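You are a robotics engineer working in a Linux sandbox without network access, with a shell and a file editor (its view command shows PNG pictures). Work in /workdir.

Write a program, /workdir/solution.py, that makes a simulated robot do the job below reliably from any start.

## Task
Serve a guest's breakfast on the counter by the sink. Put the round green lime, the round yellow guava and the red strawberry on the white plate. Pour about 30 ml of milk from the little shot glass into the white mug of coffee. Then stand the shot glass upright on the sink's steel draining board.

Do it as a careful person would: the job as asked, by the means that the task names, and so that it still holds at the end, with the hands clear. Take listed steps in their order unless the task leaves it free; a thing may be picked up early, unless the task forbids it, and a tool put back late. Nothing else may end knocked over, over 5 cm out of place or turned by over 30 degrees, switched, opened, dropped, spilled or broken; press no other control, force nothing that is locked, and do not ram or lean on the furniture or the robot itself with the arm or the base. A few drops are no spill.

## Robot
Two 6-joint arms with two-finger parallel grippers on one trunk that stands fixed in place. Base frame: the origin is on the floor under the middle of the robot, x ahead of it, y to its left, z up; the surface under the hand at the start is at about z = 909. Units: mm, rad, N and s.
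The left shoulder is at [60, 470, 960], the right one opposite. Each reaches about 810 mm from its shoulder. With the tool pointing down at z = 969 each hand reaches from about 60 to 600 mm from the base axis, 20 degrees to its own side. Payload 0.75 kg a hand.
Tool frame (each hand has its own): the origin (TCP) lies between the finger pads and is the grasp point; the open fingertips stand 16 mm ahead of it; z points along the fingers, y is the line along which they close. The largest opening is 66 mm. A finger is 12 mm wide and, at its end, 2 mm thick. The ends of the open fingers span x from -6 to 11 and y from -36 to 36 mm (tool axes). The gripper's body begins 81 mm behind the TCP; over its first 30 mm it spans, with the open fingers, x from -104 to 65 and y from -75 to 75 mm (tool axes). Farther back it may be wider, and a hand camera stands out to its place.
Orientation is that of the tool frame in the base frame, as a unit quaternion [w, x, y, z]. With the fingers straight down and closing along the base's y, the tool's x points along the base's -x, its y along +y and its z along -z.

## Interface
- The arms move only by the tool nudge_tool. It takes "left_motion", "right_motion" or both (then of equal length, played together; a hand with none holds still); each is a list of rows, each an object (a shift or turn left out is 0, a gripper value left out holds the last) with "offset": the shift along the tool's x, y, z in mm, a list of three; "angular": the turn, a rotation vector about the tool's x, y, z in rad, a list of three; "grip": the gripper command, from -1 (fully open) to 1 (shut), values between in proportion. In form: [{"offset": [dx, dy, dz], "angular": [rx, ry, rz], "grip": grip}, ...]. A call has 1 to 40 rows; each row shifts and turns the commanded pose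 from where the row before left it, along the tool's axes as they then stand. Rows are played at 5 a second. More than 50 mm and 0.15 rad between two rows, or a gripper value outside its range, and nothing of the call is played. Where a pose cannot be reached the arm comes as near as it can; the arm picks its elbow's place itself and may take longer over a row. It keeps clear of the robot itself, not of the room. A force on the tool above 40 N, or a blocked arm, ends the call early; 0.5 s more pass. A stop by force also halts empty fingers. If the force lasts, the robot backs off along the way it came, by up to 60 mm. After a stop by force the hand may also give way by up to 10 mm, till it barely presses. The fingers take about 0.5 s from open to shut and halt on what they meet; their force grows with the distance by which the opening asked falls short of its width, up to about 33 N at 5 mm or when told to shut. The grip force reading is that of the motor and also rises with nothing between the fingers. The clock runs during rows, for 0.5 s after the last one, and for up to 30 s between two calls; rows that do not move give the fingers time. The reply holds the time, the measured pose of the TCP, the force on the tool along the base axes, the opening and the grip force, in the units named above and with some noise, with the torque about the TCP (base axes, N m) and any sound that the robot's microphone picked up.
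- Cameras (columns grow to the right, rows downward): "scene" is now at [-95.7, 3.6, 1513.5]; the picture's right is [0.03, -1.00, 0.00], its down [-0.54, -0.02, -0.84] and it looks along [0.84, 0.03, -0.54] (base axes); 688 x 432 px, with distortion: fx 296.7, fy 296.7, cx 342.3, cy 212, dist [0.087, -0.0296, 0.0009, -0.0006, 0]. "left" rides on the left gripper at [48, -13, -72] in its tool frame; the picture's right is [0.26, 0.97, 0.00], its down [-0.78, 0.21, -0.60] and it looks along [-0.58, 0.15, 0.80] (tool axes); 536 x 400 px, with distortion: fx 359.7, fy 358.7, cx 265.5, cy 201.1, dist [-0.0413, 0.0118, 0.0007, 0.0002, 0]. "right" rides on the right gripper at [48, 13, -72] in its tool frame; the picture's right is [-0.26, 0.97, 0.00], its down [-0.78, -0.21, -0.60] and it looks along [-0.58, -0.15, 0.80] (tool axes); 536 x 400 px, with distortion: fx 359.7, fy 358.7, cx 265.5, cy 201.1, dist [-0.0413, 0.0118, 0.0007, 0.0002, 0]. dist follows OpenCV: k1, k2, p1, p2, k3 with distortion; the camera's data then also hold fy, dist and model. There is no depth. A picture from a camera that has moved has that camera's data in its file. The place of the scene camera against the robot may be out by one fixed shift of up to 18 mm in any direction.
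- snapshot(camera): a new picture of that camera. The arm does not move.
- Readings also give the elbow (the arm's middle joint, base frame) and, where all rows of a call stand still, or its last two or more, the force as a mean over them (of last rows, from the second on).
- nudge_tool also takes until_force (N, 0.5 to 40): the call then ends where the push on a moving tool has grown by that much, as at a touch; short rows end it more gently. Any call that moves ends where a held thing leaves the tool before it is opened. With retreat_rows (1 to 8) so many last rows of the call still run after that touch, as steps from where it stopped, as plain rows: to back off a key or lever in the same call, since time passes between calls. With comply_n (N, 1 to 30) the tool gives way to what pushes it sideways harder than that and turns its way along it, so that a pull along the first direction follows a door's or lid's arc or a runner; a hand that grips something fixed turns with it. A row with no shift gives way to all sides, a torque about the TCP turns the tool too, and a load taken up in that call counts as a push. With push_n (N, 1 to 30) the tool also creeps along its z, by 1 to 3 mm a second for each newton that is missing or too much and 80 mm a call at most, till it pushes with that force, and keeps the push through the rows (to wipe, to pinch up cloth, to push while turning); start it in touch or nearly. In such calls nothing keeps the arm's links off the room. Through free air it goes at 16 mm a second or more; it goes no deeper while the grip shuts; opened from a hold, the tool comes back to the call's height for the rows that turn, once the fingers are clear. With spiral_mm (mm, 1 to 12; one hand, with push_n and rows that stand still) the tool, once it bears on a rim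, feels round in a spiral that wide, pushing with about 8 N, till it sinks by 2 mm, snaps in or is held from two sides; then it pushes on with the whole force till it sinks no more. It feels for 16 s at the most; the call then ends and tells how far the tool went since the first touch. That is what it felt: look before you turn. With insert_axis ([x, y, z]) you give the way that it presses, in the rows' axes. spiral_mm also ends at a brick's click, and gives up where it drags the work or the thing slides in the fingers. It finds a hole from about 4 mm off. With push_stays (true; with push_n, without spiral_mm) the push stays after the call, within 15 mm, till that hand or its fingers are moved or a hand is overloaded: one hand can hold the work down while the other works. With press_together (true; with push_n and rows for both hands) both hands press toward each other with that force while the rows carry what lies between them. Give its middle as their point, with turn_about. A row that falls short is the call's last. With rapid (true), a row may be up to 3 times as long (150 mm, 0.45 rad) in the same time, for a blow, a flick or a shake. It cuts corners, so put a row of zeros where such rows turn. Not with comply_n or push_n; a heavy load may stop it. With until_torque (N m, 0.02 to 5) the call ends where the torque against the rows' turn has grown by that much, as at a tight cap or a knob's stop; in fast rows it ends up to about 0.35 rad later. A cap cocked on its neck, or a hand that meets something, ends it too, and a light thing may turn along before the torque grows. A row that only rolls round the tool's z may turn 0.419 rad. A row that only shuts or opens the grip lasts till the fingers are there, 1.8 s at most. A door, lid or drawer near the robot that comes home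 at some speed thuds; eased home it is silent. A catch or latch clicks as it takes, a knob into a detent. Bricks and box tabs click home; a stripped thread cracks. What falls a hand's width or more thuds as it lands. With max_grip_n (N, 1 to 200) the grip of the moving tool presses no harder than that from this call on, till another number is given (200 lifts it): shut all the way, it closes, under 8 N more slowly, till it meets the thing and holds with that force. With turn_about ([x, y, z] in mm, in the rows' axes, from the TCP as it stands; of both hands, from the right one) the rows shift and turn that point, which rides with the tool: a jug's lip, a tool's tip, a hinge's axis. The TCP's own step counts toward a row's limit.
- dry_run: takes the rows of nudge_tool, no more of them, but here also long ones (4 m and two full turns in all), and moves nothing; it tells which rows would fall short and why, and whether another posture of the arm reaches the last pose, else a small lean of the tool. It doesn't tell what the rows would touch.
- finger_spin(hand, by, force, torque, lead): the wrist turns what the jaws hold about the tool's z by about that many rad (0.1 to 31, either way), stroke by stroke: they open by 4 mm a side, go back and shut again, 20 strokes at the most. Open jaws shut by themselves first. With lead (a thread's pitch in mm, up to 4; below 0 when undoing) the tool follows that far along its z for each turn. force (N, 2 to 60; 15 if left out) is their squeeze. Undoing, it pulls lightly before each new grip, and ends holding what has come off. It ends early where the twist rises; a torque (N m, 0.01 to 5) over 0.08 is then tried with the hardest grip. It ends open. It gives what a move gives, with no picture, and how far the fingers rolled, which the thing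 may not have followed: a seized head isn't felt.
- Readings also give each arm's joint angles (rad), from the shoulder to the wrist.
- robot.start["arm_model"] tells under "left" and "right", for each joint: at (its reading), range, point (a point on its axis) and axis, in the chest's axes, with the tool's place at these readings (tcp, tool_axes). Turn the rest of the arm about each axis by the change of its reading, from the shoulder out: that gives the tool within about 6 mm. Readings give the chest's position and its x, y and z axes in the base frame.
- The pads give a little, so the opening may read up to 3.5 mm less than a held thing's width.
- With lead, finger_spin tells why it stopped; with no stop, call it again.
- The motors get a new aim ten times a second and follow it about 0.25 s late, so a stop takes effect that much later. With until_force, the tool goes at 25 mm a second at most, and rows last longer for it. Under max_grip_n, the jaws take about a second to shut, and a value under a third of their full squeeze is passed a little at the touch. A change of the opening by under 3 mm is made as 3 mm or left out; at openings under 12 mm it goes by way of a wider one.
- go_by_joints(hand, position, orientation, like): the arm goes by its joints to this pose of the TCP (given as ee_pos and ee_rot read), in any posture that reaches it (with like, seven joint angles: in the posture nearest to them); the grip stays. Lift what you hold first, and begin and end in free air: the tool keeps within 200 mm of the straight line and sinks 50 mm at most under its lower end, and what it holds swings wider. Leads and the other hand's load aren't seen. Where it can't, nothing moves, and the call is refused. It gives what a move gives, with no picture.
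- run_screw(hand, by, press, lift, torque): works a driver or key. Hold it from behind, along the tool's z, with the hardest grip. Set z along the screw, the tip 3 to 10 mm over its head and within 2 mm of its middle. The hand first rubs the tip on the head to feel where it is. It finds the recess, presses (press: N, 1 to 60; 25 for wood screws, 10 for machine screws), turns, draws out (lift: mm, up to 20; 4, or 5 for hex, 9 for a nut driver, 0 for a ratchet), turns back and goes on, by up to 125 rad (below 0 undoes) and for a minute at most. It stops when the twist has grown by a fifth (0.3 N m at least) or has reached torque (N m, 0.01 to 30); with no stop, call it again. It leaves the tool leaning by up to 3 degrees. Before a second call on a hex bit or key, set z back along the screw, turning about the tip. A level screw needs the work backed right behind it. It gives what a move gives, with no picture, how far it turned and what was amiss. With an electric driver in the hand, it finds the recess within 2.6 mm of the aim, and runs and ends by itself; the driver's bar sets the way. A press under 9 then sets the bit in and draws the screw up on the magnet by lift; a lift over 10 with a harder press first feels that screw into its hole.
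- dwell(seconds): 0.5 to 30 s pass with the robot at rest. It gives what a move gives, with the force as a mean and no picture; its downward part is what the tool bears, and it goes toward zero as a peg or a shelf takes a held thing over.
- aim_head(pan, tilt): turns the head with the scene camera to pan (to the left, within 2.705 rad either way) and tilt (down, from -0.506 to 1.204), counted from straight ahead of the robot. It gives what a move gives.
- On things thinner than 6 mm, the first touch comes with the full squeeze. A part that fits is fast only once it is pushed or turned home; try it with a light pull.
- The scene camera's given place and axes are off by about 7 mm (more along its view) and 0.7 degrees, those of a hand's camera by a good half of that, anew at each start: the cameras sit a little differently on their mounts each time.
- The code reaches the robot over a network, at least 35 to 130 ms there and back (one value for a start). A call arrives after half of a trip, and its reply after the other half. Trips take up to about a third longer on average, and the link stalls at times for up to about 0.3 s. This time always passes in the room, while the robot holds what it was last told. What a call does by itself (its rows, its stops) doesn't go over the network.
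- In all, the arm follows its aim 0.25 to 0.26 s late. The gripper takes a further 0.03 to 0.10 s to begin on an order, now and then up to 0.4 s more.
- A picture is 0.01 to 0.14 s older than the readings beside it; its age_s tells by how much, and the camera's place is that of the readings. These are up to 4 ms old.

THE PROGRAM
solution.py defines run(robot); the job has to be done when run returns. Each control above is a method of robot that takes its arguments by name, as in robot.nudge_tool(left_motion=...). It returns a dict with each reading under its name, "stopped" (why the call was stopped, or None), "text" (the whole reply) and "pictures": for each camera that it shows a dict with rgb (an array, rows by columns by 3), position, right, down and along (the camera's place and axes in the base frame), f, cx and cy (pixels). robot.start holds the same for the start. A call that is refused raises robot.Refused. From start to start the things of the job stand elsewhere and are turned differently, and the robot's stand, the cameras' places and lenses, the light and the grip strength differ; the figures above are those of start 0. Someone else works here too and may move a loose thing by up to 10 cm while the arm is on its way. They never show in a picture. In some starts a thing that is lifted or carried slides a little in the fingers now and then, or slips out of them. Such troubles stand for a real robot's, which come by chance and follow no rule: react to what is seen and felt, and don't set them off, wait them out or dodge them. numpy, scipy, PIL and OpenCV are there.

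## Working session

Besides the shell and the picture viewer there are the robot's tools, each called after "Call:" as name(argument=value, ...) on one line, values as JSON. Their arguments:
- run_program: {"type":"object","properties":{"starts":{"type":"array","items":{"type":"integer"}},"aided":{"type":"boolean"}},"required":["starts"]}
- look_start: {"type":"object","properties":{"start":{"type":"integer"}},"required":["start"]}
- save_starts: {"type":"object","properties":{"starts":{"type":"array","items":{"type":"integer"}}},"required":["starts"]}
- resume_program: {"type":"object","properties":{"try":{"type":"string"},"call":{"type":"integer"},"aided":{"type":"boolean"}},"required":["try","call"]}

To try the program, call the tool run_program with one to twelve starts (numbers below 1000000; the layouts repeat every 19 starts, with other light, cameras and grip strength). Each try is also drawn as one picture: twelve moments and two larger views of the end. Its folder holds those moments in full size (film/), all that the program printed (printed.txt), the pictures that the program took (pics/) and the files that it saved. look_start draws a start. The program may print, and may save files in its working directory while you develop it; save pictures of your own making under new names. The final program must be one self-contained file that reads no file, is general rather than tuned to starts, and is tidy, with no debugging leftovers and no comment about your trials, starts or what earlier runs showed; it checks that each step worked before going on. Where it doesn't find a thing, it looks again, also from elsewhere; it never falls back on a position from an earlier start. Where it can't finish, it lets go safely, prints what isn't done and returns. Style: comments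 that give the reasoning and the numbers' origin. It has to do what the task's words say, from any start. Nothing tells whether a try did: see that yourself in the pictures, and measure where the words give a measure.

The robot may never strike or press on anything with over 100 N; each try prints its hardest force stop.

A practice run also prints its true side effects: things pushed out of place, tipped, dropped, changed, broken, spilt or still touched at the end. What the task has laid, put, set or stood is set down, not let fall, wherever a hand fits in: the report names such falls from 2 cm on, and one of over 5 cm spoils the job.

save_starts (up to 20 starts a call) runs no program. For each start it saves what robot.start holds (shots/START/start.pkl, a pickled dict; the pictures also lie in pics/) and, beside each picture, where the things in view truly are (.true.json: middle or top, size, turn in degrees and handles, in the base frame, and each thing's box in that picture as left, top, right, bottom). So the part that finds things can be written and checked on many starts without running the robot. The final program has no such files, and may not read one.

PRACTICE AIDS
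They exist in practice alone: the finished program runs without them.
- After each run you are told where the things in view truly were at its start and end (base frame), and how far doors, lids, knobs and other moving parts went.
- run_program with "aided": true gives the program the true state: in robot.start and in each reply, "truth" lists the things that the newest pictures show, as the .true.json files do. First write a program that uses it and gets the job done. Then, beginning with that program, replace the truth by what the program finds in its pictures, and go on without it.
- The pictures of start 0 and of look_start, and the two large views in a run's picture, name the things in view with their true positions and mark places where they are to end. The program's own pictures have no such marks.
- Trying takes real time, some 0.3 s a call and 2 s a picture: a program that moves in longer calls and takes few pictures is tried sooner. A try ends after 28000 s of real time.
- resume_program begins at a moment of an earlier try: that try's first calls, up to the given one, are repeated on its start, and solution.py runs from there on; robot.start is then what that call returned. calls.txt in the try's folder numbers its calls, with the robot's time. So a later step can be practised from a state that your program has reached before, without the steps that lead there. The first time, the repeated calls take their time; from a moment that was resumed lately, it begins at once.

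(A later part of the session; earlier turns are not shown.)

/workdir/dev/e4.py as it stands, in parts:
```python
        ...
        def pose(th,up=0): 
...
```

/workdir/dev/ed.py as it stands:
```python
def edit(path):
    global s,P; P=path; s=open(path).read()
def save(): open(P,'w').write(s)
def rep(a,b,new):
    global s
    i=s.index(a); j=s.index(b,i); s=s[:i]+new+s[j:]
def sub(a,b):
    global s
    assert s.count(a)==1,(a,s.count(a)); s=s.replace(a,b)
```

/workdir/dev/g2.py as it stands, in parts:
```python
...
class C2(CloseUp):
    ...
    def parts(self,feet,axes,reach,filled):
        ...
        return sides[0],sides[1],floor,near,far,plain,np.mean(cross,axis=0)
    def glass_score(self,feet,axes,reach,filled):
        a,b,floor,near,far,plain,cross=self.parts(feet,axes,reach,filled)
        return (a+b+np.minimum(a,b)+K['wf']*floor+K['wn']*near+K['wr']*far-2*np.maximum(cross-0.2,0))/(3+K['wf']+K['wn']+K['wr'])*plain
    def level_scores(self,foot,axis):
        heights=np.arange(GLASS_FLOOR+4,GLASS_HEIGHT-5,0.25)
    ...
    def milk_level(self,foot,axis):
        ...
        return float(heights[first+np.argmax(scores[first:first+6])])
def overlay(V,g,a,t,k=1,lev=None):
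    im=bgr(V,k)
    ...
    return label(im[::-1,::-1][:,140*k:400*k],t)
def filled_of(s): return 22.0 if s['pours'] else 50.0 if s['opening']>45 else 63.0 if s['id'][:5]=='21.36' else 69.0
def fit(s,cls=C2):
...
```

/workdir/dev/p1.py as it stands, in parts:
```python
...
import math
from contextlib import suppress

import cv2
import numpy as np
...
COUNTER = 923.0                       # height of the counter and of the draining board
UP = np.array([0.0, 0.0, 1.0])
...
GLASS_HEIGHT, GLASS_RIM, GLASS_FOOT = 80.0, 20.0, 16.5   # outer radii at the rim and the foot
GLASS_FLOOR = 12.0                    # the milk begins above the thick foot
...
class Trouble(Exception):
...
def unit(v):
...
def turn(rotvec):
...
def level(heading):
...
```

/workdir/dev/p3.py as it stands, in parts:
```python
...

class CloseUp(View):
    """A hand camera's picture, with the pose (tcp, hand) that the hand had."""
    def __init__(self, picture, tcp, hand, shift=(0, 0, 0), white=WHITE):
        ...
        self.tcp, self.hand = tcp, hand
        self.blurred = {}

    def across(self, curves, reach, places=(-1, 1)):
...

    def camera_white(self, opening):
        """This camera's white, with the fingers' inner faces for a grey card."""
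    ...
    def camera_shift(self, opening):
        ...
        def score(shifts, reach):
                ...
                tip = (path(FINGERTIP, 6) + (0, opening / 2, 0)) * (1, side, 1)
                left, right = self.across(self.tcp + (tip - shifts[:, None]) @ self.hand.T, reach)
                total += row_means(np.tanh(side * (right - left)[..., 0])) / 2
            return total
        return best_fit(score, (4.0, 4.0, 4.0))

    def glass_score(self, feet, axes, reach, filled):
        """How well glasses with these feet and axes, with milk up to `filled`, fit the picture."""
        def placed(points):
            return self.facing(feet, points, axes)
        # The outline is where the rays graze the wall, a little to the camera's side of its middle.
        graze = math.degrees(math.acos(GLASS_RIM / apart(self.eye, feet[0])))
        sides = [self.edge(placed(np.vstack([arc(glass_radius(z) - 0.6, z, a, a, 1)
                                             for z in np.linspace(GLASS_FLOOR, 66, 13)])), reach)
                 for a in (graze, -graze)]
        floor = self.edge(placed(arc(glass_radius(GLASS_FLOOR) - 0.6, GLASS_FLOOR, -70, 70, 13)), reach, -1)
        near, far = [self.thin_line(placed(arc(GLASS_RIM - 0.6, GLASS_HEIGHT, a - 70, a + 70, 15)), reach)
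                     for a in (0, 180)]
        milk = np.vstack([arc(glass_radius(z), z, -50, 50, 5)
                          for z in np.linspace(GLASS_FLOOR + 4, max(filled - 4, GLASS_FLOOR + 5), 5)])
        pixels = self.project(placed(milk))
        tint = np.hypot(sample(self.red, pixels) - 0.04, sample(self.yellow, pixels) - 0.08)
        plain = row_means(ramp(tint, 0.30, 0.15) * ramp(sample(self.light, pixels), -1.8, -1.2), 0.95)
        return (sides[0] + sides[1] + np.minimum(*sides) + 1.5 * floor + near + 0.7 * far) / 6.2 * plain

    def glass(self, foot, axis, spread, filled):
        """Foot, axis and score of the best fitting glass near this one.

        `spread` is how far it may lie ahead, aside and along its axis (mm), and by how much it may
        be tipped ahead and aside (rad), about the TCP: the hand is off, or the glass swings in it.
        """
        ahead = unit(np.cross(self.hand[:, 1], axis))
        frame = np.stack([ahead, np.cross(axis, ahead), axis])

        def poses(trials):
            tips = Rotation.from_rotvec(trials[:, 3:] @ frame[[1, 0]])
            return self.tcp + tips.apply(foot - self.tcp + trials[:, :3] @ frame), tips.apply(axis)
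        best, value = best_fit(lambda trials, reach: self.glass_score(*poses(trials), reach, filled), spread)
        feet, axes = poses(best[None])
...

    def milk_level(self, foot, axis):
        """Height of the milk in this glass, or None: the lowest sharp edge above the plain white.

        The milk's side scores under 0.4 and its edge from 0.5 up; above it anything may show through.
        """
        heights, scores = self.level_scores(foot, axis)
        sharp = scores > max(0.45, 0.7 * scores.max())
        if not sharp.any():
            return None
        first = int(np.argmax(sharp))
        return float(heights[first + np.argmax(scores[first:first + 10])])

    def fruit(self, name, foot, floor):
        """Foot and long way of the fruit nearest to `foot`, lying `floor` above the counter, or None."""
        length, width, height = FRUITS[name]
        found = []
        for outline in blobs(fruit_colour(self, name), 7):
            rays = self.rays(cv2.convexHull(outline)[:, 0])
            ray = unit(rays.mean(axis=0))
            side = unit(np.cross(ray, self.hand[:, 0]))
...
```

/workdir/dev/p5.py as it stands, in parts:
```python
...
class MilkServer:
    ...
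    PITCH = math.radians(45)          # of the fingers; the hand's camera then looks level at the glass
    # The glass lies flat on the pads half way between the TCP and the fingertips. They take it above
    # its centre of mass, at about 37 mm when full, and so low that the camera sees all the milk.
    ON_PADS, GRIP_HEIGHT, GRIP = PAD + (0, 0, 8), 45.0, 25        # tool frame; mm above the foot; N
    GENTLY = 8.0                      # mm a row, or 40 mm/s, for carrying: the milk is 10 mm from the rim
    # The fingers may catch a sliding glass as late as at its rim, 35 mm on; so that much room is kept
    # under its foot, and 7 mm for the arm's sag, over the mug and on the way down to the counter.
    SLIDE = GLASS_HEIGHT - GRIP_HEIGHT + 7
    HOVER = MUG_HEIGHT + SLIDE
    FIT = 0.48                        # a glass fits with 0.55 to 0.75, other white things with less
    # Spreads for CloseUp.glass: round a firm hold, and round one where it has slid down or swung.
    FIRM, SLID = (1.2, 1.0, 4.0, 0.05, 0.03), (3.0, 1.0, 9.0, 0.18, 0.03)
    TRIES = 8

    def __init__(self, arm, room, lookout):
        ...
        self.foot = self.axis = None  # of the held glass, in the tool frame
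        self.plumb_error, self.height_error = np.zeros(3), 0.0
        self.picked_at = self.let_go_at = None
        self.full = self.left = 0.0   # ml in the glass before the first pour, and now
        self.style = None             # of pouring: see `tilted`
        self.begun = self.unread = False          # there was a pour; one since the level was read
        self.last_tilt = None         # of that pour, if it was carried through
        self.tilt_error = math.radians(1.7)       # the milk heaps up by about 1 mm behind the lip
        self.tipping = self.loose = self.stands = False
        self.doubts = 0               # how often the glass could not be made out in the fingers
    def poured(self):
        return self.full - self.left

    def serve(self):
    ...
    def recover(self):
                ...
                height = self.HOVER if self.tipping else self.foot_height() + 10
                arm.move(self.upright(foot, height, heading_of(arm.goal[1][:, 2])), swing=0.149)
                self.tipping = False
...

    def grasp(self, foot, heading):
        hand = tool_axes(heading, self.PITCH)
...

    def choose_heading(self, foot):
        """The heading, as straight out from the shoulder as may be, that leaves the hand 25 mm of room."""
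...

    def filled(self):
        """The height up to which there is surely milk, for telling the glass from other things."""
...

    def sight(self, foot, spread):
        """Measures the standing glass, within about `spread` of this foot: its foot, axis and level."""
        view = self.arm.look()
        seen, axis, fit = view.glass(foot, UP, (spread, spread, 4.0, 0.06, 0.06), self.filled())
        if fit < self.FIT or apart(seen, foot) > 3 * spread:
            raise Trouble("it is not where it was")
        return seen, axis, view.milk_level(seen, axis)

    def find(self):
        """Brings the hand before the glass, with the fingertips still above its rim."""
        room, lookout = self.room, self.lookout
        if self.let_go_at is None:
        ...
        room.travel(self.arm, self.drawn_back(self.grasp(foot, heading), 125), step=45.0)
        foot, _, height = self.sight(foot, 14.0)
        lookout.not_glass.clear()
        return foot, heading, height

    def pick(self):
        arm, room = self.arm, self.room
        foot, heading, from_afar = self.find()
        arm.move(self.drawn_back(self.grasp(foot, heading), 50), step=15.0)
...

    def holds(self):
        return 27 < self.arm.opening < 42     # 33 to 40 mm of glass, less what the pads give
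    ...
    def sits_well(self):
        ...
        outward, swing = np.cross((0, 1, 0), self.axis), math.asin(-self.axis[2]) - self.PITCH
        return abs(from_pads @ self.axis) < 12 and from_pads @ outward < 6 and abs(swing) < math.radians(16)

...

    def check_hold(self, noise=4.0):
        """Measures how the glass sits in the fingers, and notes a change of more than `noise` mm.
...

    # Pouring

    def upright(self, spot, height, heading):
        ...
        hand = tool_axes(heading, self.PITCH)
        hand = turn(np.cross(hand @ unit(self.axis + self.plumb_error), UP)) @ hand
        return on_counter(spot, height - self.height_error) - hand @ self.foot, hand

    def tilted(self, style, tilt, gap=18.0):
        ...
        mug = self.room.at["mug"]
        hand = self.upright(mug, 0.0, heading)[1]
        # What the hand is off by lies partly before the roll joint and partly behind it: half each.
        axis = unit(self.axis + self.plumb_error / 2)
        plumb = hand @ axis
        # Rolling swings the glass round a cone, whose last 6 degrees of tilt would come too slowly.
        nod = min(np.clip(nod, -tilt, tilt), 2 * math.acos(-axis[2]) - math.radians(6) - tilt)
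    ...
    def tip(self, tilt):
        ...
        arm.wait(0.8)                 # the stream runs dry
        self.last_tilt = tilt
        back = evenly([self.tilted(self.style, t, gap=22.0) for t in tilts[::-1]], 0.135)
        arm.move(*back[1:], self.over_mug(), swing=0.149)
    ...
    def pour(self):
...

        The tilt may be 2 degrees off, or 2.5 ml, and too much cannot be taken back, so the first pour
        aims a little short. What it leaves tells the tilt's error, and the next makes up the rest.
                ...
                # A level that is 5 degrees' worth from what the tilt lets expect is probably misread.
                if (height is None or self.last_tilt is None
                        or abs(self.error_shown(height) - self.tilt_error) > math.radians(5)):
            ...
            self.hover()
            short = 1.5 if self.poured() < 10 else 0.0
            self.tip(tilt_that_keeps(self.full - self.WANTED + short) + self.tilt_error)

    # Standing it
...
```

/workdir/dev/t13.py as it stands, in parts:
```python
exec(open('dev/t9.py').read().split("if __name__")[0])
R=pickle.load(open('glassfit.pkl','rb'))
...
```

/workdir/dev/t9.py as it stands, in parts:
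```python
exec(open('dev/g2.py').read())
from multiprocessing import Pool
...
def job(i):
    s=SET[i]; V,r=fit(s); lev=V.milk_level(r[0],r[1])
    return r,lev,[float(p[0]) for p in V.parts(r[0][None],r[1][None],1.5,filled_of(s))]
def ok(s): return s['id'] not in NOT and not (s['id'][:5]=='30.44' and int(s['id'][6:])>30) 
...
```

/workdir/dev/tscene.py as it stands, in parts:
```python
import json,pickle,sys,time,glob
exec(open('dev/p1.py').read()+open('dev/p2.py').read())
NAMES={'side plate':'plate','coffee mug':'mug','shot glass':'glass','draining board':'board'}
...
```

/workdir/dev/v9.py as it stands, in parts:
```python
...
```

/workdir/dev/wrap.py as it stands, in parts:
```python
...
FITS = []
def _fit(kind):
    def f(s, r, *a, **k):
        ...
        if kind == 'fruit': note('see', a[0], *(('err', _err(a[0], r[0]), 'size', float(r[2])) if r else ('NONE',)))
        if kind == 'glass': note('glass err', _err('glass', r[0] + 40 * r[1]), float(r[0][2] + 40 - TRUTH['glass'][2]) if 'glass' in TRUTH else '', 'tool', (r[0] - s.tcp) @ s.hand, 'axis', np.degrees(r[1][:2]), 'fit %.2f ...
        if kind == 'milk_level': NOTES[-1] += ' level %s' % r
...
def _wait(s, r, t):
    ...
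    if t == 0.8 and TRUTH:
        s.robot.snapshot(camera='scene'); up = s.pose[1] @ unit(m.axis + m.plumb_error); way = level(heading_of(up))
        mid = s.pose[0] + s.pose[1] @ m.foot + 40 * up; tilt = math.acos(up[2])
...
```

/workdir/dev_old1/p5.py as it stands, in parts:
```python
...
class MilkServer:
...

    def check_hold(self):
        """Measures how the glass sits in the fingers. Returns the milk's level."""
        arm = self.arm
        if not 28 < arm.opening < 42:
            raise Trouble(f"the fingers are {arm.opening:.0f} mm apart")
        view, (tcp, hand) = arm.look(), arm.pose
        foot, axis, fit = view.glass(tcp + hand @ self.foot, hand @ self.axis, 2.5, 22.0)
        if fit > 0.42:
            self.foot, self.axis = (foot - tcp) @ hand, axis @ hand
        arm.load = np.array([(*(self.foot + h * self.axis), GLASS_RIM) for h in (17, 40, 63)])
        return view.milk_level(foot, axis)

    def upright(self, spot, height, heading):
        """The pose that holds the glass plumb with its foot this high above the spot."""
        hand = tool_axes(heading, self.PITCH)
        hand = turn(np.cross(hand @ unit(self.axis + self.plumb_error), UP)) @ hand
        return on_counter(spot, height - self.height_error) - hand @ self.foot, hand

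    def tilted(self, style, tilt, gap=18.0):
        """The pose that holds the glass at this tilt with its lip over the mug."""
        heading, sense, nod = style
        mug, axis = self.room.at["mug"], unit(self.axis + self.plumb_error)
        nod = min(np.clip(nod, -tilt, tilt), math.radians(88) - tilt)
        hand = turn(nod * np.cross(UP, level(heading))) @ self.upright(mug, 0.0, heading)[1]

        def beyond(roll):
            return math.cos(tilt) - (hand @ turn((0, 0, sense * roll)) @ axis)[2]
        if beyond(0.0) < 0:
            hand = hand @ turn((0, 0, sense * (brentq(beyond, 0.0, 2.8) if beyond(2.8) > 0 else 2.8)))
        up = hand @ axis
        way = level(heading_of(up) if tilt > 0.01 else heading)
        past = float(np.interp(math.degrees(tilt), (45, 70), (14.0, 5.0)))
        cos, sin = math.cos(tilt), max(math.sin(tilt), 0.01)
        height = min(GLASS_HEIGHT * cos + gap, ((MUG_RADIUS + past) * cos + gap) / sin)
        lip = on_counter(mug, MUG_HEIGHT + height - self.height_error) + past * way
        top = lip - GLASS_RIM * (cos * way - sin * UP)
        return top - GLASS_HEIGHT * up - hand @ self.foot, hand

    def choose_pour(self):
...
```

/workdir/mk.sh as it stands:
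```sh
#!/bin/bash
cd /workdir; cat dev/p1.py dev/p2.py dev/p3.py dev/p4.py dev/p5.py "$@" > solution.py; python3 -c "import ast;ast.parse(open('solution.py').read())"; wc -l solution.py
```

```bash
cd /workdir && rm -rf dev_old4 && cp -r dev dev_old4 && python3 - <<'E'
exec(open('dev/ed.py').read())
edit('dev/p3.py')
sub('''class CloseUp(View):''','''def glass_wall(angle, low, high, n, inset=0.0):
    """Points up the glass's wall, this many degrees round from the camera's side."""
    return line(*[arc(glass_radius(z) - inset, z, angle, angle, 1)[0] for z in (low, high)], n)


def milk_edge(height, n):
    """The near side of a level circle in the glass, which the wall's refraction flattens."""
    radius = glass_radius(height)
    return arc(1, height, -70, 70, n) * (radius - 2.0, radius - 0.8, 1)


class CloseUp(View):''')
rep("        self.blurred = {}\n","    def camera_white",'''        self.colour = np.dstack([self.light, self.red, self.yellow])
        # Which way the edges run, as a vector at twice their angle, so that both flanks of a thin
        # line add up while print and grain cancel. Taken against the contrast nearby, it is about 1
        # long on any sharp edge; soft shadows, with under 2 % of change a pixel, fade out.
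        dx, dy = [cv2.Sobel(self.colour, cv2.CV_32F, *d, scale=1 / 8) for d in ((1, 0), (0, 1))]
        xx, xy, yy = [(a * b).sum(axis=2) for a, b in ((dx, dx), (dx, dy), (dy, dy))]
        nearby = 2 * cv2.GaussianBlur(xx + yy, (0, 0), 3.0) + 0.02 ** 2
        self.edges = np.dstack([yy - xx, -2 * xy]) / nearby[..., None]
        self.blurred = cache(lambda name, by: cv2.GaussianBlur(getattr(self, name), (0, 0), by))

    def pieces(self, curves):
        """Middle and direction, in the picture, of each piece (columns) of each curve (rows)."""
        pixels = self.project(curves)
        return (pixels[:, 1:] + pixels[:, :-1]) / 2, unit(np.diff(pixels, axis=1) + 1e-9)

    def step_across(self, curves, reach):
        """For each piece, how much lighter the picture is to its right than to its left."""
        middles, ways = self.pieces(curves)
        light, aside = self.blurred("light", reach / 2), reach * ways[..., ::-1] * (-1, 1)
        return sample(light, middles + aside) - sample(light, middles - aside)

    def along(self, curves, reach):
        """For each piece, from 1 where an edge runs along it to -1 where one crosses it."""
        middles, ways = self.pieces(curves)
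        (u, v), blur = np.moveaxis(ways, -1, 0), reach - 0.5
        edges = sample(self.blurred("edges", blur), middles) * math.hypot(1, blur / 1.3)
        return np.clip(edges[..., 0] * (u * u - v * v) + edges[..., 1] * 2 * u * v, -1, 1)

''')
sub('''                left, right = self.across(self.tcp + (tip - shifts[:, None]) @ self.hand.T, reach)
                total += row_means(np.tanh(side * (right - left)[..., 0])) / 2
''','''                steps = self.step_across(self.tcp + (tip - shifts[:, None]) @ self.hand.T, reach)
                total += row_means(np.tanh(side * steps)) / 2
''')
rep("    def glass_score","    def glass(self",'''    def glass_score(self, feet, axes, reach, filled):
        """How well glasses with these feet and axes, with milk up to `filled`, fit the picture."""
        def placed(points):
            return self.facing(feet, points, axes)

        def mean(values, outside=0.4):    # a part outside the picture speaks neither for nor against
            return np.nan_to_num(values, nan=outside).mean(axis=1)

        # The outline is where the rays graze the wall, a little to the camera's side of its middle.
        graze = math.degrees(math.acos(GLASS_RIM / apart(self.eye, feet[0])))
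        left, right = [mean(self.along(placed(glass_wall(a, GLASS_FLOOR, 78, 16, 0.4)), reach))
                       for a in (graze, -graze)]
        bottom = placed(milk_edge(GLASS_FLOOR, 17))       # with the lighter milk above it
        floor = mean(self.along(bottom, reach) * ~(self.step_across(bottom, reach) > 0))
        # The rim shows as a band 0.8 mm wide. Seen edge on, its far half is no further evidence,
        # and a line that runs on beside the glass belongs to something behind it.
        near, far = [mean(self.along(placed(arc(GLASS_RIM - 0.8, GLASS_HEIGHT - 0.4, *part)), reach + 0.4))
                     for part in ((-75, 75, 21), (115, 245, 17))]
        slope = np.sum(unit(feet + GLASS_HEIGHT * axes - self.eye) * axes, axis=1)
        far = 0.35 + (far - 0.35) * ramp(np.abs(slope), 0.007, 0.035)
        for side in (1, -1):
            beside = placed(line((0, side * 22, GLASS_HEIGHT), (0, side * 32, GLASS_HEIGHT), 5))
            near -= 0.3 * np.maximum(mean(self.along(beside, 3.0), 0.0), 0)
        # The milk is plain: of no colour, and crossed by no edge.
        milk = [placed(glass_wall(a, GLASS_FLOOR + 4, filled - 3, 20)) for a in (-40, 0, 40)]
        crossed = np.mean([np.nan_to_num(-self.along(part, 3.0)).max(axis=1) for part in milk], axis=0)
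        light, red, yellow = np.moveaxis(sample(self.colour, self.project(np.hstack(milk)[:, ::3])), -1, 0)
        plain = ramp(np.hypot(red - 0.04, yellow - 0.08), 0.30, 0.15) * ramp(light, -1.8, -1.2)
        total = left + right + np.minimum(left, right) + 1.5 * floor + 1.2 * near + 0.8 * far
        return (total - 2 * np.maximum(crossed - 0.2, 0)) / 6.5 * row_means(plain, 0.95)

''')
rep("    def level_scores","    def fruit(self",'''    def milk_level(self, foot, axis):
        """Height of the milk in this glass, or None: the lowest sharp edge above the plain white.

        The milk's side scores under 0.1 and its edge from 0.25 up; above it anything may show through.
        """
        heights = np.arange(GLASS_FLOOR + 5, GLASS_HEIGHT - 5, 0.25)
        circles = np.array([milk_edge(z, 29) for z in heights])
        scores = np.zeros(len(heights))
        for lean in np.linspace(-0.06, 0.06, 5):          # the glass is plumb to about 3 degrees
            leaning = (circles + lean * circles[..., 1:2] * UP).reshape(-1, 3)
            curves = self.facing(foot[None], leaning, axis).reshape(circles.shape)
            scores = np.maximum(scores, row_means(self.along(curves, 1.5)))
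        sharp = scores > max(0.2, 0.55 * scores.max())
        if not sharp.any():
            return None
        first = int(np.argmax(sharp))
        return float(heights[first + np.argmax(scores[first:first + 8])])

''')
save()
edit('dev/p1.py')
sub('from contextlib import suppress\n','from contextlib import suppress\nfrom functools import cache\n')
save()
edit('dev/g2.py')
rep("K=dict(","def overlay","C2=CloseUp\n")
sub("def filled_of(s): return 22.0 if s['pours'] else 50.0 if s['opening']>45 else 63.0 if s['id'][:5]=='21.36' else 69.0","def filled_of(s): return 21.0 if s['pours'] else 50.0 if s['opening']>45 else 62.0 if s['id'][:5]=='21.36' else 68.0")
save()
edit('dev/t9.py')
sub("[float(p[0]) for p in V.parts(r[0][None],r[1][None],1.5,filled_of(s))]","[0]")
save()
E
python3 --version; OMP_NUM_THREADS=1 python3 dev/t9.py
```

```text
Python 3.13.15
Still running in the background as job /tmp/bash_jobs.1000/aaad0a4bdbc1 (pid 6875).
```

```bash
kill -- -$(cat /tmp/bash_jobs.1000/aaad0a4bdbc1/pid); cd /workdir; cat /tmp/bash_jobs.1000/aaad0a4bdbc1/stderr | tail -5; free -m; python3 - <<'E'
exec(open('dev/ed.py').read())
edit('dev/p3.py')
sub('''        self.blurred = cache(lambda name, by: cv2.GaussianBlur(getattr(self, name), (0, 0), by))
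''','''        self.blurs = {}

    def blurred(self, name, by):
        if (name, by) not in self.blurs:
            self.blurs[name, by] = cv2.GaussianBlur(getattr(self, name), (0, 0), by)
        return self.blurs[name, by]
''')
save()
edit('dev/p1.py')
sub('from functools import cache\n','')
save()
E
OMP_NUM_THREADS=1 timeout 400 python3 dev/t9.py
```

```text
               total        used        free      shared  buff/cache   available
Mem:            3984        2472        1602          13          68        1512
Swap:              0           0           0
 held 0 level 69.00 mad 0.25 >1.25: 2 >3: 1 none 0 of 113
 held 1 level 69.75 mad 0.38 >1.25: 3 >3: 2 none 1 of 100
 held steps x y z swing 50/75/90 [0.3 0.1 0.3 0.3] [0.6 0.3 0.7 1.1] [1.2 0.6 1.6 2.8] | standing axis [1.1 1.8 3.3] | later levels [0.2 0.8 1.2 1.5]
 fit [0.49 0.55 0.6  0.69 0.73] false 0.41
 parts [0.]
```

```bash
cd /workdir && grep "gl\|tip" runs/032_start44/notes.txt | cut -c1-150; python3 dev/v9.py 32.44:79 32.44:81 32.44:84 32.44:85 32.44:83 32.44:91 32.44:90 32.44:92 21.35:135 32.48:118 32.46:121 32.46:123 21.32:84
```

```text
  5 survey bo [-1,7] pl [-7,8] mu [-2,7] gl [1,7] li [-7,5] gu [-9,8] st [-9,6]
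 23 survey bo [4,3] pl [-2,5] mu [3,4] gl [5,2] li [-2,3] gu [-5,5] st [-5,3]
 51 survey bo [8,0] pl [2,1] mu [7,1] gl [9,0] li [3,-1] gu [1,1] st [0,-1]
 69 survey bo [8,0] pl [3,1] mu [8,1] gl [10,0] li [3,-2] gu [3,1] st [1,1]
 71 survey bo [8,0] pl [3,1] mu [8,1] gl [10,0] li [3,-2] gu [3,1] st [1,1]
 73 glass err [5.5,-0.6] -8.9 tool [9.9,-4.4,162.9] axis [1.3,-1.4] fit 0.62 tilt 0 level 69.5
 75 glass err [5.1,1.7] -4.8 tool [18.3,1.6,83.0] axis [0.2,-1.6] fit 0.59 tilt 0 level 69.25
 82 glass err [6.1,2.2] -3.4 tool [28.7,0.5,38.0] axis [-0.4,-0.6] fit 0.66 tilt 0 level 69.75
 85 glass err [6.0,2.2] -3.4 tool [35.4,0.8,38.6] axis [-0.4,-0.7] fit 0.63 tilt 0 level 69.75
 87 glass err [6.1,1.5] -3.1 tool [35.4,0.0,38.8] axis [-0.4,-0.5] fit 0.52 tilt 0
 87 glass err [5.7,3.1] -3.4 tool [36.5,0.9,38.0] axis [-0.7,-0.5] fit 0.58 tilt 0 level 69.75
 89 glass err [5.0,3.0] -4.2 tool [35.4,0.5,38.0] axis [-0.1,-0.3] fit 0.60 tilt 0 level 70.25
 92 glass err [3.3,2.5] 3.4 tool [42.5,0.0,41.0] axis [0.7,-0.4] fit 0.59 tilt 2 level 69.25
 98 tip -49.7 1 -5.0 tilt 74.2 mug err [5.7,2.1]
 99 glass err [5.9,0.1] -2.8 tool [35.4,0.3,37.3] axis [-2.8,-0.1] fit 0.59 tilt 3 level 32.0
102 glass err [5.4,0.7] -1.8 tool [36.8,0.7,36.6] axis [0.2,-1.8] fit 0.52 tilt 1
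102 glass err [1.4,3.4] -0.8 tool [36.0,1.3,35.9] axis [-5.9,1.3] fit 0.55 tilt 1 level 31.75
112 glass err [4.1,1.5] -5.6 tool [11.3,-0.5,112.2] axis [1.1,-0.8] fit 0.62 tilt 0 level 32.5
7
```

View /workdir/pics/a.png

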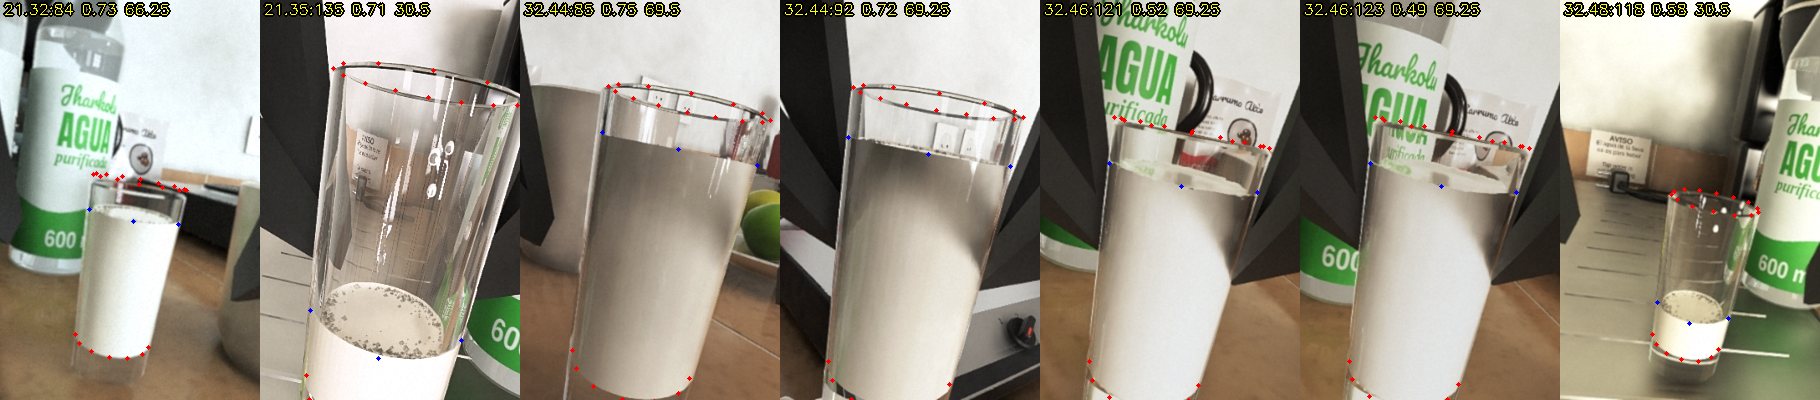

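```bash
cd /workdir && python3 - <<'E'
exec(open('dev/ed.py').read())
edit('dev/p5.py')
sub('''    # The glass lies flat on the pads half way between the TCP and the fingertips. They take it above
    # its centre of mass, at about 37 mm when full, and so low that the camera sees all the milk.
    ON_PADS, GRIP_HEIGHT, GRIP = PAD + (0, 0, 8), 45.0, 25        # tool frame; mm above the foot; N
''','''    # The glass lies flat on the pads a third of the way from the TCP to the fingertips. They take it
    # above its centre of mass, at about 37 mm when full, and so low that the camera sees all the milk.
    ON_PADS, GRIP_HEIGHT = PAD + (0, 0, 5), 47.0          # tool frame; mm above the foot
    TOUCH, GRIP = 6, 25               # N; under 8 the fingers close slowly, so that nothing slops over
''')
sub("    FIT = 0.48                        # a glass fits with 0.55 to 0.75, other white things with less\n",
    "    FIT = 0.46                        # a glass fits with 0.5 to 0.8, other white things with 0.4 at most\n")
sub("(1.2, 1.0, 4.0, 0.05, 0.03), (3.0, 1.0, 9.0, 0.18, 0.03)","(2.0, 1.5, 4.0, 0.06, 0.03), (3.0, 1.5, 10.0, 0.15, 0.03)")
sub("        self.plumb_error, self.height_error = np.zeros(3), 0.0\n",
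'''        # What the hand is off by, as the standing glass shows: its lean (tool frame), and in height.
        self.leans, self.height_error = [np.zeros(3)], 0.0
''')
sub('''        self.full = self.left = 0.0   # ml in the glass before the first pour, and now
''','''        self.full = self.level = GLASS_FLOOR      # the milk's height before the first pour, and now
''')
sub('''        self.last_tilt = None         # of that pour, if it was carried through
        self.tilt_error = math.radians(1.7)       # the milk heaps up by about 1 mm behind the lip
''','''        self.up_in_pour = None        # the vertical in the tool frame at that pour's deepest tilt
        self.tilt_error = math.radians(0.9)       # the milk heaps up a little behind the lip
''')
sub("        return self.full - self.left\n","        return milk_up_to(self.full) - milk_up_to(self.level)\n")
rep("    def grasp(self, foot, heading):","    def choose_heading",'''    def plumb(self, heading):
        """The true vertical as the readings have it, for a hand that points this way."""
        return unit(UP + tool_axes(heading, self.PITCH) @ np.mean(self.leans, axis=0))

    def grasp(self, foot, heading):
        """The pose whose pads lie flat on the standing glass, so that closing does not tip it."""
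        up = self.plumb(heading)
        hand = turn(np.cross(UP, up)) @ tool_axes(heading, self.PITCH)
        return foot + self.GRIP_HEIGHT * up - hand @ self.ON_PADS, hand

    @staticmethod
    def ahead(pose):
        return unit(np.cross(pose[1][:, 1], UP))

    def drawn_back(self, pose, by):
        """The hand comes and goes on a slope of 30 degrees, which keeps the whole glass in view."""
        return shifted(pose, by * (0.5 * UP - 0.87 * self.ahead(pose)))

''')
rep("    def filled(self):","    def find(self):",'''    def sight(self, foot, spread):
        """Measures the standing glass within about `spread` of this foot: its foot, lean and level."""
        view = self.arm.look()
        up = self.plumb(heading_of(self.ahead(self.arm.pose)))
        surely_milk = self.DREGS if self.begun else 50.0      # the wanted 30 ml stand 55 mm high
        seen, axis, fit = view.glass(foot, up, (spread, spread, 4.0, 0.06, 0.06), surely_milk)
        if fit < self.FIT or apart(seen, foot) > 3 * spread:
            raise Trouble("it is not where it was")
        return seen, (axis - UP) @ view.hand, view.milk_level(seen, axis)

''')
sub('''        foot, _, height = self.sight(foot, 14.0)
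        lookout.not_glass.clear()
''','''        foot, lean, height = self.sight(foot, 14.0)
        self.leans = [lean]
        lookout.not_glass.clear()
''')
rep("    def pick(self):\n        arm, room = self.arm, self.room\n        foot, heading, from_afar","    def holds(self):",'''    def close_in(self):
        """Brings the open fingers round the glass. Returns its foot and axis, and notes its level."""
        arm = self.arm
        foot, heading, height = self.find()
        heights = [height]
        for back in (50, 0, 0, 0):
            arm.move(self.drawn_back(self.grasp(foot, heading), back), step=12.0)
            arm.settle(4.0 if back else 2.0)
            foot, lean, height = self.sight(foot, 7.0 if back else 4.0)
            self.leans.append(lean)
            heights.append(height)
            # The lean is surer as a mean, and the place at the grip's height surer than the foot's.
            foot = foot + self.GRIP_HEIGHT * (UP + arm.pose[1] @ lean - self.plumb(heading))
            off = arm.pose[0] - self.grasp(foot, heading)[0]
            if abs(off @ level(heading)) < 4 and abs(off @ arm.pose[1][:, 1]) < 2.5 and abs(off[2]) < 4:
                break
        heights = [height for height in heights if height is not None]
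        if not heights:
            raise Trouble("the milk's level does not show")
        self.note_level(np.median(heights))
        return foot, self.plumb(heading)

    def pick(self):
        arm = self.arm
        foot, axis = self.close_in()
        self.lookout.trust_anew()     # this hand's own error counts for half from here on
        self.lookout.measured("glass", foot)
        self.picked_at, self.style = self.room.at.pop("glass"), None
        self.height_error = COUNTER - foot[2]
        self.loose = self.stands = False
        arm.grip(0.0, self.TOUCH)
        self.note_hold(foot, axis)
        arm.grip(0.0, self.GRIP)
        arm.move(shifted(arm.goal, 25 * UP), step=self.GENTLY)
        self.check_hold()

''')
sub("from_pads @ outward < 6 and","from_pads @ outward < 8 and")
rep("    def check_hold(self, noise=4.0):","    # Pouring",'''    def check_hold(self):
        """Measures how the glass sits in the fingers. Returns the milk's level, or None.

        A glass that is not made out counts as loose; from the third such doubt on, the feel of the
        fingers has to do.
        """
        arm = self.arm
        if not self.holds():
            raise Trouble(f"the fingers are {arm.opening:.0f} mm apart")
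        view, (tcp, hand) = arm.look(), arm.pose
        foot, axis = tcp + hand @ self.foot, hand @ self.axis
        surely_milk = self.DREGS if self.unread else max(self.level - 2, self.DREGS)
        firm = view.glass(foot, axis, self.FIRM, surely_milk)
        slid = view.glass(foot - 12 * axis, axis, self.SLID, surely_milk)
        foot, axis, fit = slid if slid[2] > firm[2] + 0.03 else firm
        if fit < self.FIT:
            self.doubts += 1
            self.loose |= self.doubts < 3
            return None
        self.note_hold(foot, axis)
        self.loose |= not self.sits_well()
        return view.milk_level(foot, axis)

    def error_shown(self, height):
        """By how much the last pour fell short of its tilt, if it has left this level.

        The glass counts as it sits now, so that a swing in the fingers is not made up for twice.
        """
        return math.acos(self.up_in_pour @ self.axis) - tilt_that_keeps(milk_up_to(height))

    def note_level(self, height):
        if not self.begun:
            self.full = height
        if self.up_in_pour is not None:
            self.tilt_error = float(np.clip(self.error_shown(height), -0.1, 0.12))
        self.level, self.unread, self.up_in_pour = height, False, None

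''')
sub('''        hand = turn(np.cross(hand @ unit(self.axis + self.plumb_error), UP)) @ hand
''','''        hand = turn(np.cross(hand @ self.axis, self.plumb(heading))) @ hand
''')
sub('''        hand = self.upright(mug, 0.0, heading)[1]
        # What the hand is off by lies partly before the roll joint and partly behind it: half each.
        axis = unit(self.axis + self.plumb_error / 2)
        plumb = hand @ axis
''','''        hand, axis, plumb = self.upright(mug, 0.0, heading)[1], self.axis, self.plumb(heading)
''')
sub('''        self.last_tilt = tilt
''','''        self.up_in_pour = self.plumb(self.style[0]) @ arm.goal[1]
''')
sub("height is None or self.last_tilt is None","height is None or self.up_in_pour is None")
sub('''            short = 1.5 if self.poured() < 10 else 0.0
            self.tip(tilt_that_keeps(self.full - self.WANTED + short) + self.tilt_error)
''','''            short = 1.0 if self.poured() < 10 else 0.0
            self.tip(tilt_that_keeps(milk_up_to(self.full) - self.WANTED + short) + self.tilt_error)
''')
sub("The tilt may be 2 degrees off, or 2.5 ml,","The tilt may be 1.5 degrees off, or 2 ml,")
sub("    TRIES = 8\n","    DREGS = GLASS_FLOOR + 9           # up to here there is milk in the glass after any pour\n    TRIES = 8\n")
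sub("self.upright(foot, height, heading_of(arm.goal[1][:, 2]))","self.upright(foot, height, heading_of(arm.goal[1][:, 2]))")
save()
edit('dev/wrap.py')
rep("        s.robot.snapshot(camera='scene'); up =","        lip =",'''        s.robot.snapshot(camera='scene'); pl = m.plumb(m.style[0]); up = turn(np.cross(pl, UP)) @ s.pose[1] @ m.axis; way = level(heading_of(up))
        mid = s.pose[0] + s.pose[1] @ (m.foot + 40 * m.axis); tilt = math.acos(up[2])
''')
sub("'tool', (r[0] - s.tcp) @ s.hand, 'axis', np.degrees(r[1][:2]),","'tool', _inhand(s, r),")
sub("def _fit(kind):",'''def _inhand(s, r):
    m = (r[0] + MilkServer.GRIP_HEIGHT * r[1] - s.tcp) @ s.hand - MilkServer.ON_PADS; at = r[1] @ s.hand
    return 'o%+.0f y%+.0f h%+.0f sw%+.0f%+.0f' % (m @ np.cross((0, 1, 0), at), m[1], m @ at, math.degrees(math.asin(-at[2])) - 45, math.degrees(at[1]))
def _fit(kind):''')
save()
E
grep -n "plumb_error\|last_tilt\|self.left\b\|filled()" dev/p5.py dev/tsim.py dev/x_milk.py | head -20; cat dev/tsim.py | head -80
```

```text
dev/p5.py:12:        self.robot, self.room, self.left, self.right = robot, room, left, right
dev/p5.py:63:        self.park(self.left)
# planning only: the whole sequence of moves on every layout, with things moved at random
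exec(open('dev/rv.py').read()); rng=np.random.default_rng(int(sys.argv[1])); MOVE=float(sys.argv[2])
class Fake:
    class Refused(Exception): pass
    def __init__(s,d): s.start=d
def fake_move(s,*poses,step=30,swing=.12):
    P=between([s.goal,*poses],15,.15); st=strain(s.side,P); short=max(np.linalg.norm(t-WRIST_TO_TCP*h[:,2]-s.shoulder) for t,h in P)-UPPER_ARM-FOREARM
    if st>.16: OUT.append('%s strain %.2f short %.0f'%(TAG,st,short))
    s.goal=s.pose=poses[-1]
Arm.move=fake_move
for s in range(19):
    d=pickle.load(open(f'shots/{s}/start.pkl','rb')); R=Fake(d); room=Room(); L,Rt=Arm(R,'left'),Arm(R,'right'); T=truths(s); OUT=[]
    S=Scene(d['pictures']['scene']); F=S.things(); sh=np.mean([on_counter(T[k])-F[k] for k in F],0); S=Scene(d['pictures']['scene'],sh); F=S.things()
    room.at={k:on_counter(T[k]) for k in F}; room.bottles=[on_counter(T['board'])+o for o in((95,-88,0),(102,-163,0))]; room.handle=S.handle(F['mug'])
    room.clutter=S.clutter([(F['plate'],PLATE_RADIUS+3,PLATE_HEIGHT)]+[(F[n],FRUITS[n][0]/2+2,FRUITS[n][2]) for n in FRUITS])
    mv=''
    while MOVE:
        k=rng.choice(['mug','glass','plate',*FRUITS]); p=room.at[k]+MOVE*rng.uniform(.5,1)*level(rng.uniform(0,7)); r={'mug':40,'glass':20,'plate':95}.get(k,22); b=on_counter(T['board'])
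        hot=p[0]+r>b[0]+55 and b[1]-800-r<p[1]<b[1]-355+r
        if p[0]-r>b[0]-165 and not hot and p[0]<b[0]+100 and all(apart(p,f)>r+rr+10 for f,rr,h in room.posts([k])): mv=f'{k} {(p-room.at[k])[:2].round()}'; room.at[k]=p; break
    L.goal=L.pose=L.home; Rt.goal=Rt.pose=Rt.home; fs=FruitServer(Rt,room,None)
    for n in FRUITS:
      try:
        TAG=n+' pick'; Rt.opening=66; h=fs.choose_grasp(n); room.travel(Rt,shifted(fs.grasp(n,h),h@fs.FAR)); h=fs.choose_grasp(n,math.radians(T[n+'_yaw'])); room.travel(Rt,shifted(fs.grasp(n,h),h@fs.NEAR),room=8.)
        p=fs.grasp(n,h); Rt.move(p); g=room.gaps(hand_balls(66),[p],[n])[0]
        if g<4: OUT.append('%s gap %.0f'%(n,g))
        half=FRUITS[n][2]/2; Rt.load=np.array([[*((on_counter(room.at.pop(n),half)-p[0])@h),half]]); Rt.opening=FRUITS[n][1]-3
        TAG=n+' place'; Rt.move(shifted(p,fs.CARRY*UP)); spot,h=fs.choose_place(n); room.travel(Rt,fs.held_over(spot,h,fs.CARRY),room=10.); Rt.move(fs.held_over(spot,h,11)); room.at[n]=spot; Rt.load=Rt.load[:0]
        Rt.move(shifted(Rt.goal,-55*h[:,2])); Rt.opening=66; room.travel(Rt,Rt.home,room=30.)
      except Trouble as t: OUT.append(TAG+' TROUBLE'); Rt.goal=Rt.home; Rt.load=Rt.load[:0]
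    try:
        TAG='glass pick'; m=MilkServer(L,room,None); g=room.at['glass']; hd=m.choose_heading(g); p=m.grasp(g,hd); room.travel(L,m.drawn_back(p,125)); L.move(p)
        gp=room.gaps(hand_balls(66),[m.drawn_back(p,b) for b in(0,25,50,75)],['glass'],False).min()
        if gp<10: OUT.append('glass gap %.0f'%gp)
        del room.at['glass']; L.opening=34; m.note_hold(g,UP); L.move(shifted(p,25*UP)); TAG='hover'; m.style=m.choose_style(); room.travel(L,m.over_mug(),room=15.)
        TAG='tip'; ps=[m.tilted(m.style,t) for t in np.radians(range(0,81,5))]; L.move(*ps); gp=room.gaps(L.balls(),ps,['mug'],False).min()
        if gp<15: OUT.append('tip gap %.0f'%gp)
        L.goal=m.over_mug()
        for TAG,spot in(('back',g),('stand',m.choose_spot())):
            L.goal=m.over_mug(); hd=m.choose_heading(spot)
            for h in(m.foot_height(),m.SLIDE): room.travel(L,m.upright(spot,h,hd),room=15.)
            L.move(m.upright(spot,0,hd))
        room.at['glass']=spot; L.load=L.load[:0]; L.opening=66; L.move(m.drawn_back(L.goal,80)); TAG='park'; room.travel(L,L.home,room=30.)
    except Trouble as t: OUT.append(TAG+' TROUBLE')
    if OUT: print(s,mv,OUT)
```

```bash
cd /workdir && python3 - <<'E'
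exec(open('dev/ed.py').read())
edit('dev/p5.py')
sub('''as late as at its rim, 35 mm on; so that much room is kept
    # under its foot, and 7 mm for the arm's sag, over the mug and on the way down to the counter.
    SLIDE = GLASS_HEIGHT - GRIP_HEIGHT + 7''','''as late as at its rim, 33 mm on; so that much room is kept
    # under its foot, and 9 mm for the arm's sag, over the mug and on the way down to the counter.
    SLIDE = GLASS_HEIGHT - GRIP_HEIGHT + 9''')
save()
E
python3 dev/tsim.py 1 0; ./mk.sh dev/wrap.py
```

```text
6  ['hover strain 0.18 short -2']
10  ['lime place strain 0.18 short -2']
17  ['glass gap 7']
1705 solution.py
```

Call:
run_program(starts=[45,46,36,49], aided=true)

```text
start 45: the program ran to its end; ended at 128 s after 105 calls; force stops 0; side effects: none; picture: runs/033_start45/film.png
truly, at the start (base frame, mm): strawberry middle [360.0, -437.0, 937.0], turned 15.0 degrees; side plate top [390.0, -100.0, 931.0], turned -90.0 degrees; guava middle [382.0, -342.0, 946.0], turned -14.0 degrees; lime middle [387.0, -244.0, 944.0], turned -153.0 degrees; shot glass middle [420.0, 208.0, 963.0], turned -85.0 degrees; coffee mug middle [374.0, 94.0, 967.0], turned -64.0 degrees; draining board top [460.0, 335.0, 923.0], turned -90.0 degrees; side plate middle [390.0, -100.0, 935.0], turned -90.0 degrees; lid middle [555.0, 247.0, 1158.0], turned -115.0 degrees; small plate dial middle [522.0, -155.0, 974.0], turned to 0.0 degrees (shut 0.0, open 240.0); water bottle middle [555.0, 247.0, 1043.0], turned -115.0 degrees; large plate dial middle [522.0, -365.0, 974.0], turned to 0.0 degrees (shut 0.0, open 240.0); lid middle [562.0, 172.0, 1158.0], turned -85.0 degrees; water bottle middle [562.0, 172.0, 1043.0], turned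 -85.0 degrees
truly, at the end (base frame, mm): strawberry middle [356.0, -104.0, 947.0], turned 0.0 degrees; side plate top [390.0, -100.0, 931.0], turned -90.0 degrees; guava middle [395.0, -135.0, 954.0], turned 40.0 degrees; lime middle [395.0, -74.0, 952.0], turned -154.0 degrees; shot glass middle [461.0, 337.0, 963.0], turned -54.0 degrees; coffee mug middle [374.0, 94.0, 967.0], turned -64.0 degrees; draining board top [460.0, 335.0, 923.0], turned -90.0 degrees; sponge middle [400.0, -590.0, 939.0]; large plate dial middle [522.0, -365.0, 974.0], turned to 0.0 degrees (shut 0.0, open 240.0); hot plate plug middle [530.0, -547.0, 940.0], turned 104.0 degrees; lid middle [555.0, 247.0, 1158.0], turned -115.0 degrees; water bottle middle [555.0, 247.0, 1043.0], turned -115.0 degrees; lid middle [562.0, 172.0, 1158.0], turned -85.0 degrees; water bottle middle [562.0, 172.0, 1043.0], turned -85.0 degrees; small plate dial middle [522.0, -155.0, 974.0], turned to 0.0 degrees (shut 0.0, open 240.0); side plate middle [390.0, -100.0, 935.0], turned -90.0 degrees
truly, parts that move: small plate dial turns from 0 (shut) to 240 (open) degrees: 0 at the start, 0 to 0 on the way, 0 at the end; large plate dial turns from 0 (shut) to 240 (open) degrees: 0 at the start, 0 to 0 on the way, 0 at the end; coffee maker lid turns from 0 (shut) to 88 (open) degrees: -0 at the start, -0 to -0 on the way, -0 at the end; tap spout turns from -60 (shut) to 45 (open) degrees: 0 at the start, 0 to 0 on the way, 0 at the end
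Breakfast is served, with 31 ml of milk in the coffee.

start 46: the program ran to its end; ended at 156 s after 119 calls; force stops 0; side effects: none; picture: runs/033_start46/film.png
truly, at the start (base frame, mm): strawberry middle [477.0, -478.0, 937.0], turned -69.0 degrees; side plate top [533.0, -112.0, 931.0], turned 4.0 degrees; guava middle [609.0, -328.0, 946.0], turned -125.0 degrees; lime middle [495.0, -280.0, 944.0], turned -14.0 degrees; shot glass middle [594.0, 164.0, 963.0], turned -51.0 degrees; coffee mug middle [567.0, 54.0, 967.0], turned 6.0 degrees; draining board top [610.0, 335.0, 923.0], turned -90.0 degrees; side plate middle [533.0, -112.0, 935.0], turned 4.0 degrees
truly, at the end (base frame, mm): strawberry middle [510.0, -121.0, 945.0], turned 28.0 degrees; side plate top [532.0, -111.0, 931.0], turned 3.0 degrees; guava middle [558.0, -126.0, 954.0], turned -137.0 degrees; lime middle [501.0, -70.0, 952.0], turned 120.0 degrees; shot glass middle [609.0, 338.0, 963.0], turned -34.0 degrees; coffee mug middle [567.0, 54.0, 967.0], turned 6.0 degrees; draining board top [610.0, 335.0, 923.0], turned -90.0 degrees; sponge middle [550.0, -590.0, 939.0]; large plate dial middle [672.0, -365.0, 974.0], turned to 0.0 degrees (shut 0.0, open 240.0); hot plate plug middle [680.0, -547.0, 940.0], turned 106.0 degrees
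truly, parts that move: large plate dial turns from 0 (shut) to 240 (open) degrees: 0 at the start, 0 to 0 on the way, 0 at the end; small plate dial turns from 0 (shut) to 240 (open) degrees: 0 at the start, 0 to 0 on the way, 0 at the end; coffee maker lid turns from 0 (shut) to 88 (open) degrees: -0 at the start, -0 to -0 on the way, -0 at the end; tap spout turns from -60 (shut) to 45 (open) degrees: 0 at the start, 0 to 0 on the way, 0 at the end
Breakfast is served, with 31 ml of milk in the coffee.

start 36: the program ran to its end; ended at 232 s after 187 calls; force stops 0; side effects: none; picture: runs/033_start36/film.png
truly, at the start (base frame, mm): strawberry middle [556.0, -436.0, 937.0], turned -57.0 degrees; side plate top [531.0, -60.0, 931.0], turned 180.0 degrees; guava middle [568.0, -276.0, 946.0], turned 44.0 degrees; lime middle [490.0, -340.0, 944.0], turned 161.0 degrees; shot glass middle [500.0, 100.0, 963.0], turned -8.0 degrees; coffee mug middle [554.0, 215.0, 967.0], turned 92.0 degrees; draining board top [610.0, 335.0, 923.0], turned -90.0 degrees; sponge middle [550.0, -590.0, 939.0]; large plate dial middle [672.0, -365.0, 974.0], turned to 0.0 degrees (shut 0.0, open 240.0); hot plate plug middle [680.0, -546.0, 940.0], turned 104.0 degrees
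truly, at the end (base frame, mm): strawberry middle [521.0, -91.0, 946.0], turned 24.0 degrees; side plate top [531.0, -60.0, 931.0], turned 180.0 degrees; guava middle [561.0, -85.0, 954.0], turned 25.0 degrees; lime middle [488.0, -38.0, 952.0], turned 86.0 degrees; shot glass middle [619.0, 337.0, 963.0], turned -54.0 degrees; coffee mug middle [554.0, 215.0, 967.0], turned 92.0 degrees; draining board top [610.0, 335.0, 923.0], turned -90.0 degrees; sponge middle [550.0, -590.0, 939.0]; large plate dial middle [672.0, -365.0, 974.0], turned to 0.0 degrees (shut 0.0, open 240.0); hot plate plug middle [680.0, -546.0, 940.0], turned 104.0 degrees
truly, parts that move: large plate dial turns from 0 (shut) to 240 (open) degrees: 0 at the start, 0 to 0 on the way, 0 at the end; small plate dial turns from 0 (shut) to 240 (open) degrees: 0 at the start, 0 to 0 on the way, 0 at the end; coffee maker lid turns from 0 (shut) to 88 (open) degrees: -0 at the start, -0 to -0 on the way, -0 at the end; tap spout turns from -60 (shut) to 45 (open) degrees: 0 at the start, 0 to 0 on the way, 0 at the end; cold tap turns from 0 (shut) to 120 (open) degrees: 0 at the start, 0 to 0 on the way, 0 at the end
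Trying again with the glass: it does not sit in the fingers as it was taken.
Trying again with the glass: the milk's level is in doubt.
Breakfast is served, with 33 ml of milk in the coffee.

start 49: the program ran to its end; ended at 129 s after 99 calls; force stops 0; side effects: none; picture: runs/033_start49/film.png
truly, at the start (base frame, mm): strawberry middle [440.0, -468.0, 937.0], turned -13.0 degrees; side plate top [383.0, -232.0, 931.0], turned -3.0 degrees; guava middle [360.0, -462.0, 946.0], turned 106.0 degrees; lime middle [331.0, -385.0, 944.0], turned -167.0 degrees; shot glass middle [337.0, 104.0, 963.0], turned -66.0 degrees; coffee mug middle [405.0, -2.0, 967.0], turned 150.0 degrees; draining board top [460.0, 235.0, 923.0], turned -90.0 degrees; side plate middle [383.0, -232.0, 935.0], turned -3.0 degrees; small plate dial middle [522.0, -255.0, 974.0], turned to 0.0 degrees (shut 0.0, open 240.0); large plate dial middle [522.0, -465.0, 974.0], turned to 0.0 degrees (shut 0.0, open 240.0); lid middle [555.0, 147.0, 1158.0], turned -115.0 degrees; water bottle middle [555.0, 147.0, 1043.0], turned -115.0 degrees; hot plate middle [640.0, -350.0, 957.0], turned -90.0 degrees; tap spout middle [737.0, 496.0, 1097.0], turned to 0.0 degrees (shut -60.0, open 45.0)
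truly, at the end (base frame, mm): strawberry middle [359.0, -234.0, 945.0], turned -7.0 degrees; side plate top [383.0, -232.0, 931.0], turned -3.0 degrees; guava middle [388.0, -266.0, 954.0], turned 118.0 degrees; lime middle [381.0, -206.0, 952.0], turned -165.0 degrees; shot glass middle [457.0, 227.0, 963.0], turned -54.0 degrees; coffee mug middle [405.0, -2.0, 967.0], turned 150.0 degrees; draining board top [460.0, 235.0, 923.0], turned -90.0 degrees; large plate dial middle [522.0, -465.0, 974.0], turned to 0.0 degrees (shut 0.0, open 240.0); sponge middle [400.0, -690.0, 939.0]; side plate middle [383.0, -232.0, 935.0], turned -3.0 degrees; hot plate plug middle [530.0, -646.0, 940.0], turned 104.0 degrees; small plate dial middle [522.0, -255.0, 974.0], turned to 0.0 degrees (shut 0.0, open 240.0); lid middle [555.0, 147.0, 1158.0], turned -115.0 degrees; hot plate middle [640.0, -350.0, 957.0], turned -90.0 degrees; water bottle middle [555.0, 147.0, 1043.0], turned -115.0 degrees; tap spout middle [737.0, 496.0, 1097.0], turned to 0.0 degrees (shut -60.0, open 45.0)
truly, parts that move: small plate dial turns from 0 (shut) to 240 (open) degrees: 0 at the start, 0 to 0 on the way, 0 at the end; large plate dial turns from 0 (shut) to 240 (open) degrees: 0 at the start, 0 to 0 on the way, 0 at the end; tap spout turns from -60 (shut) to 45 (open) degrees: 0 at the start, 0 to 0 on the way, 0 at the end
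Breakfast is served, with 29 ml of milk in the coffee.
```

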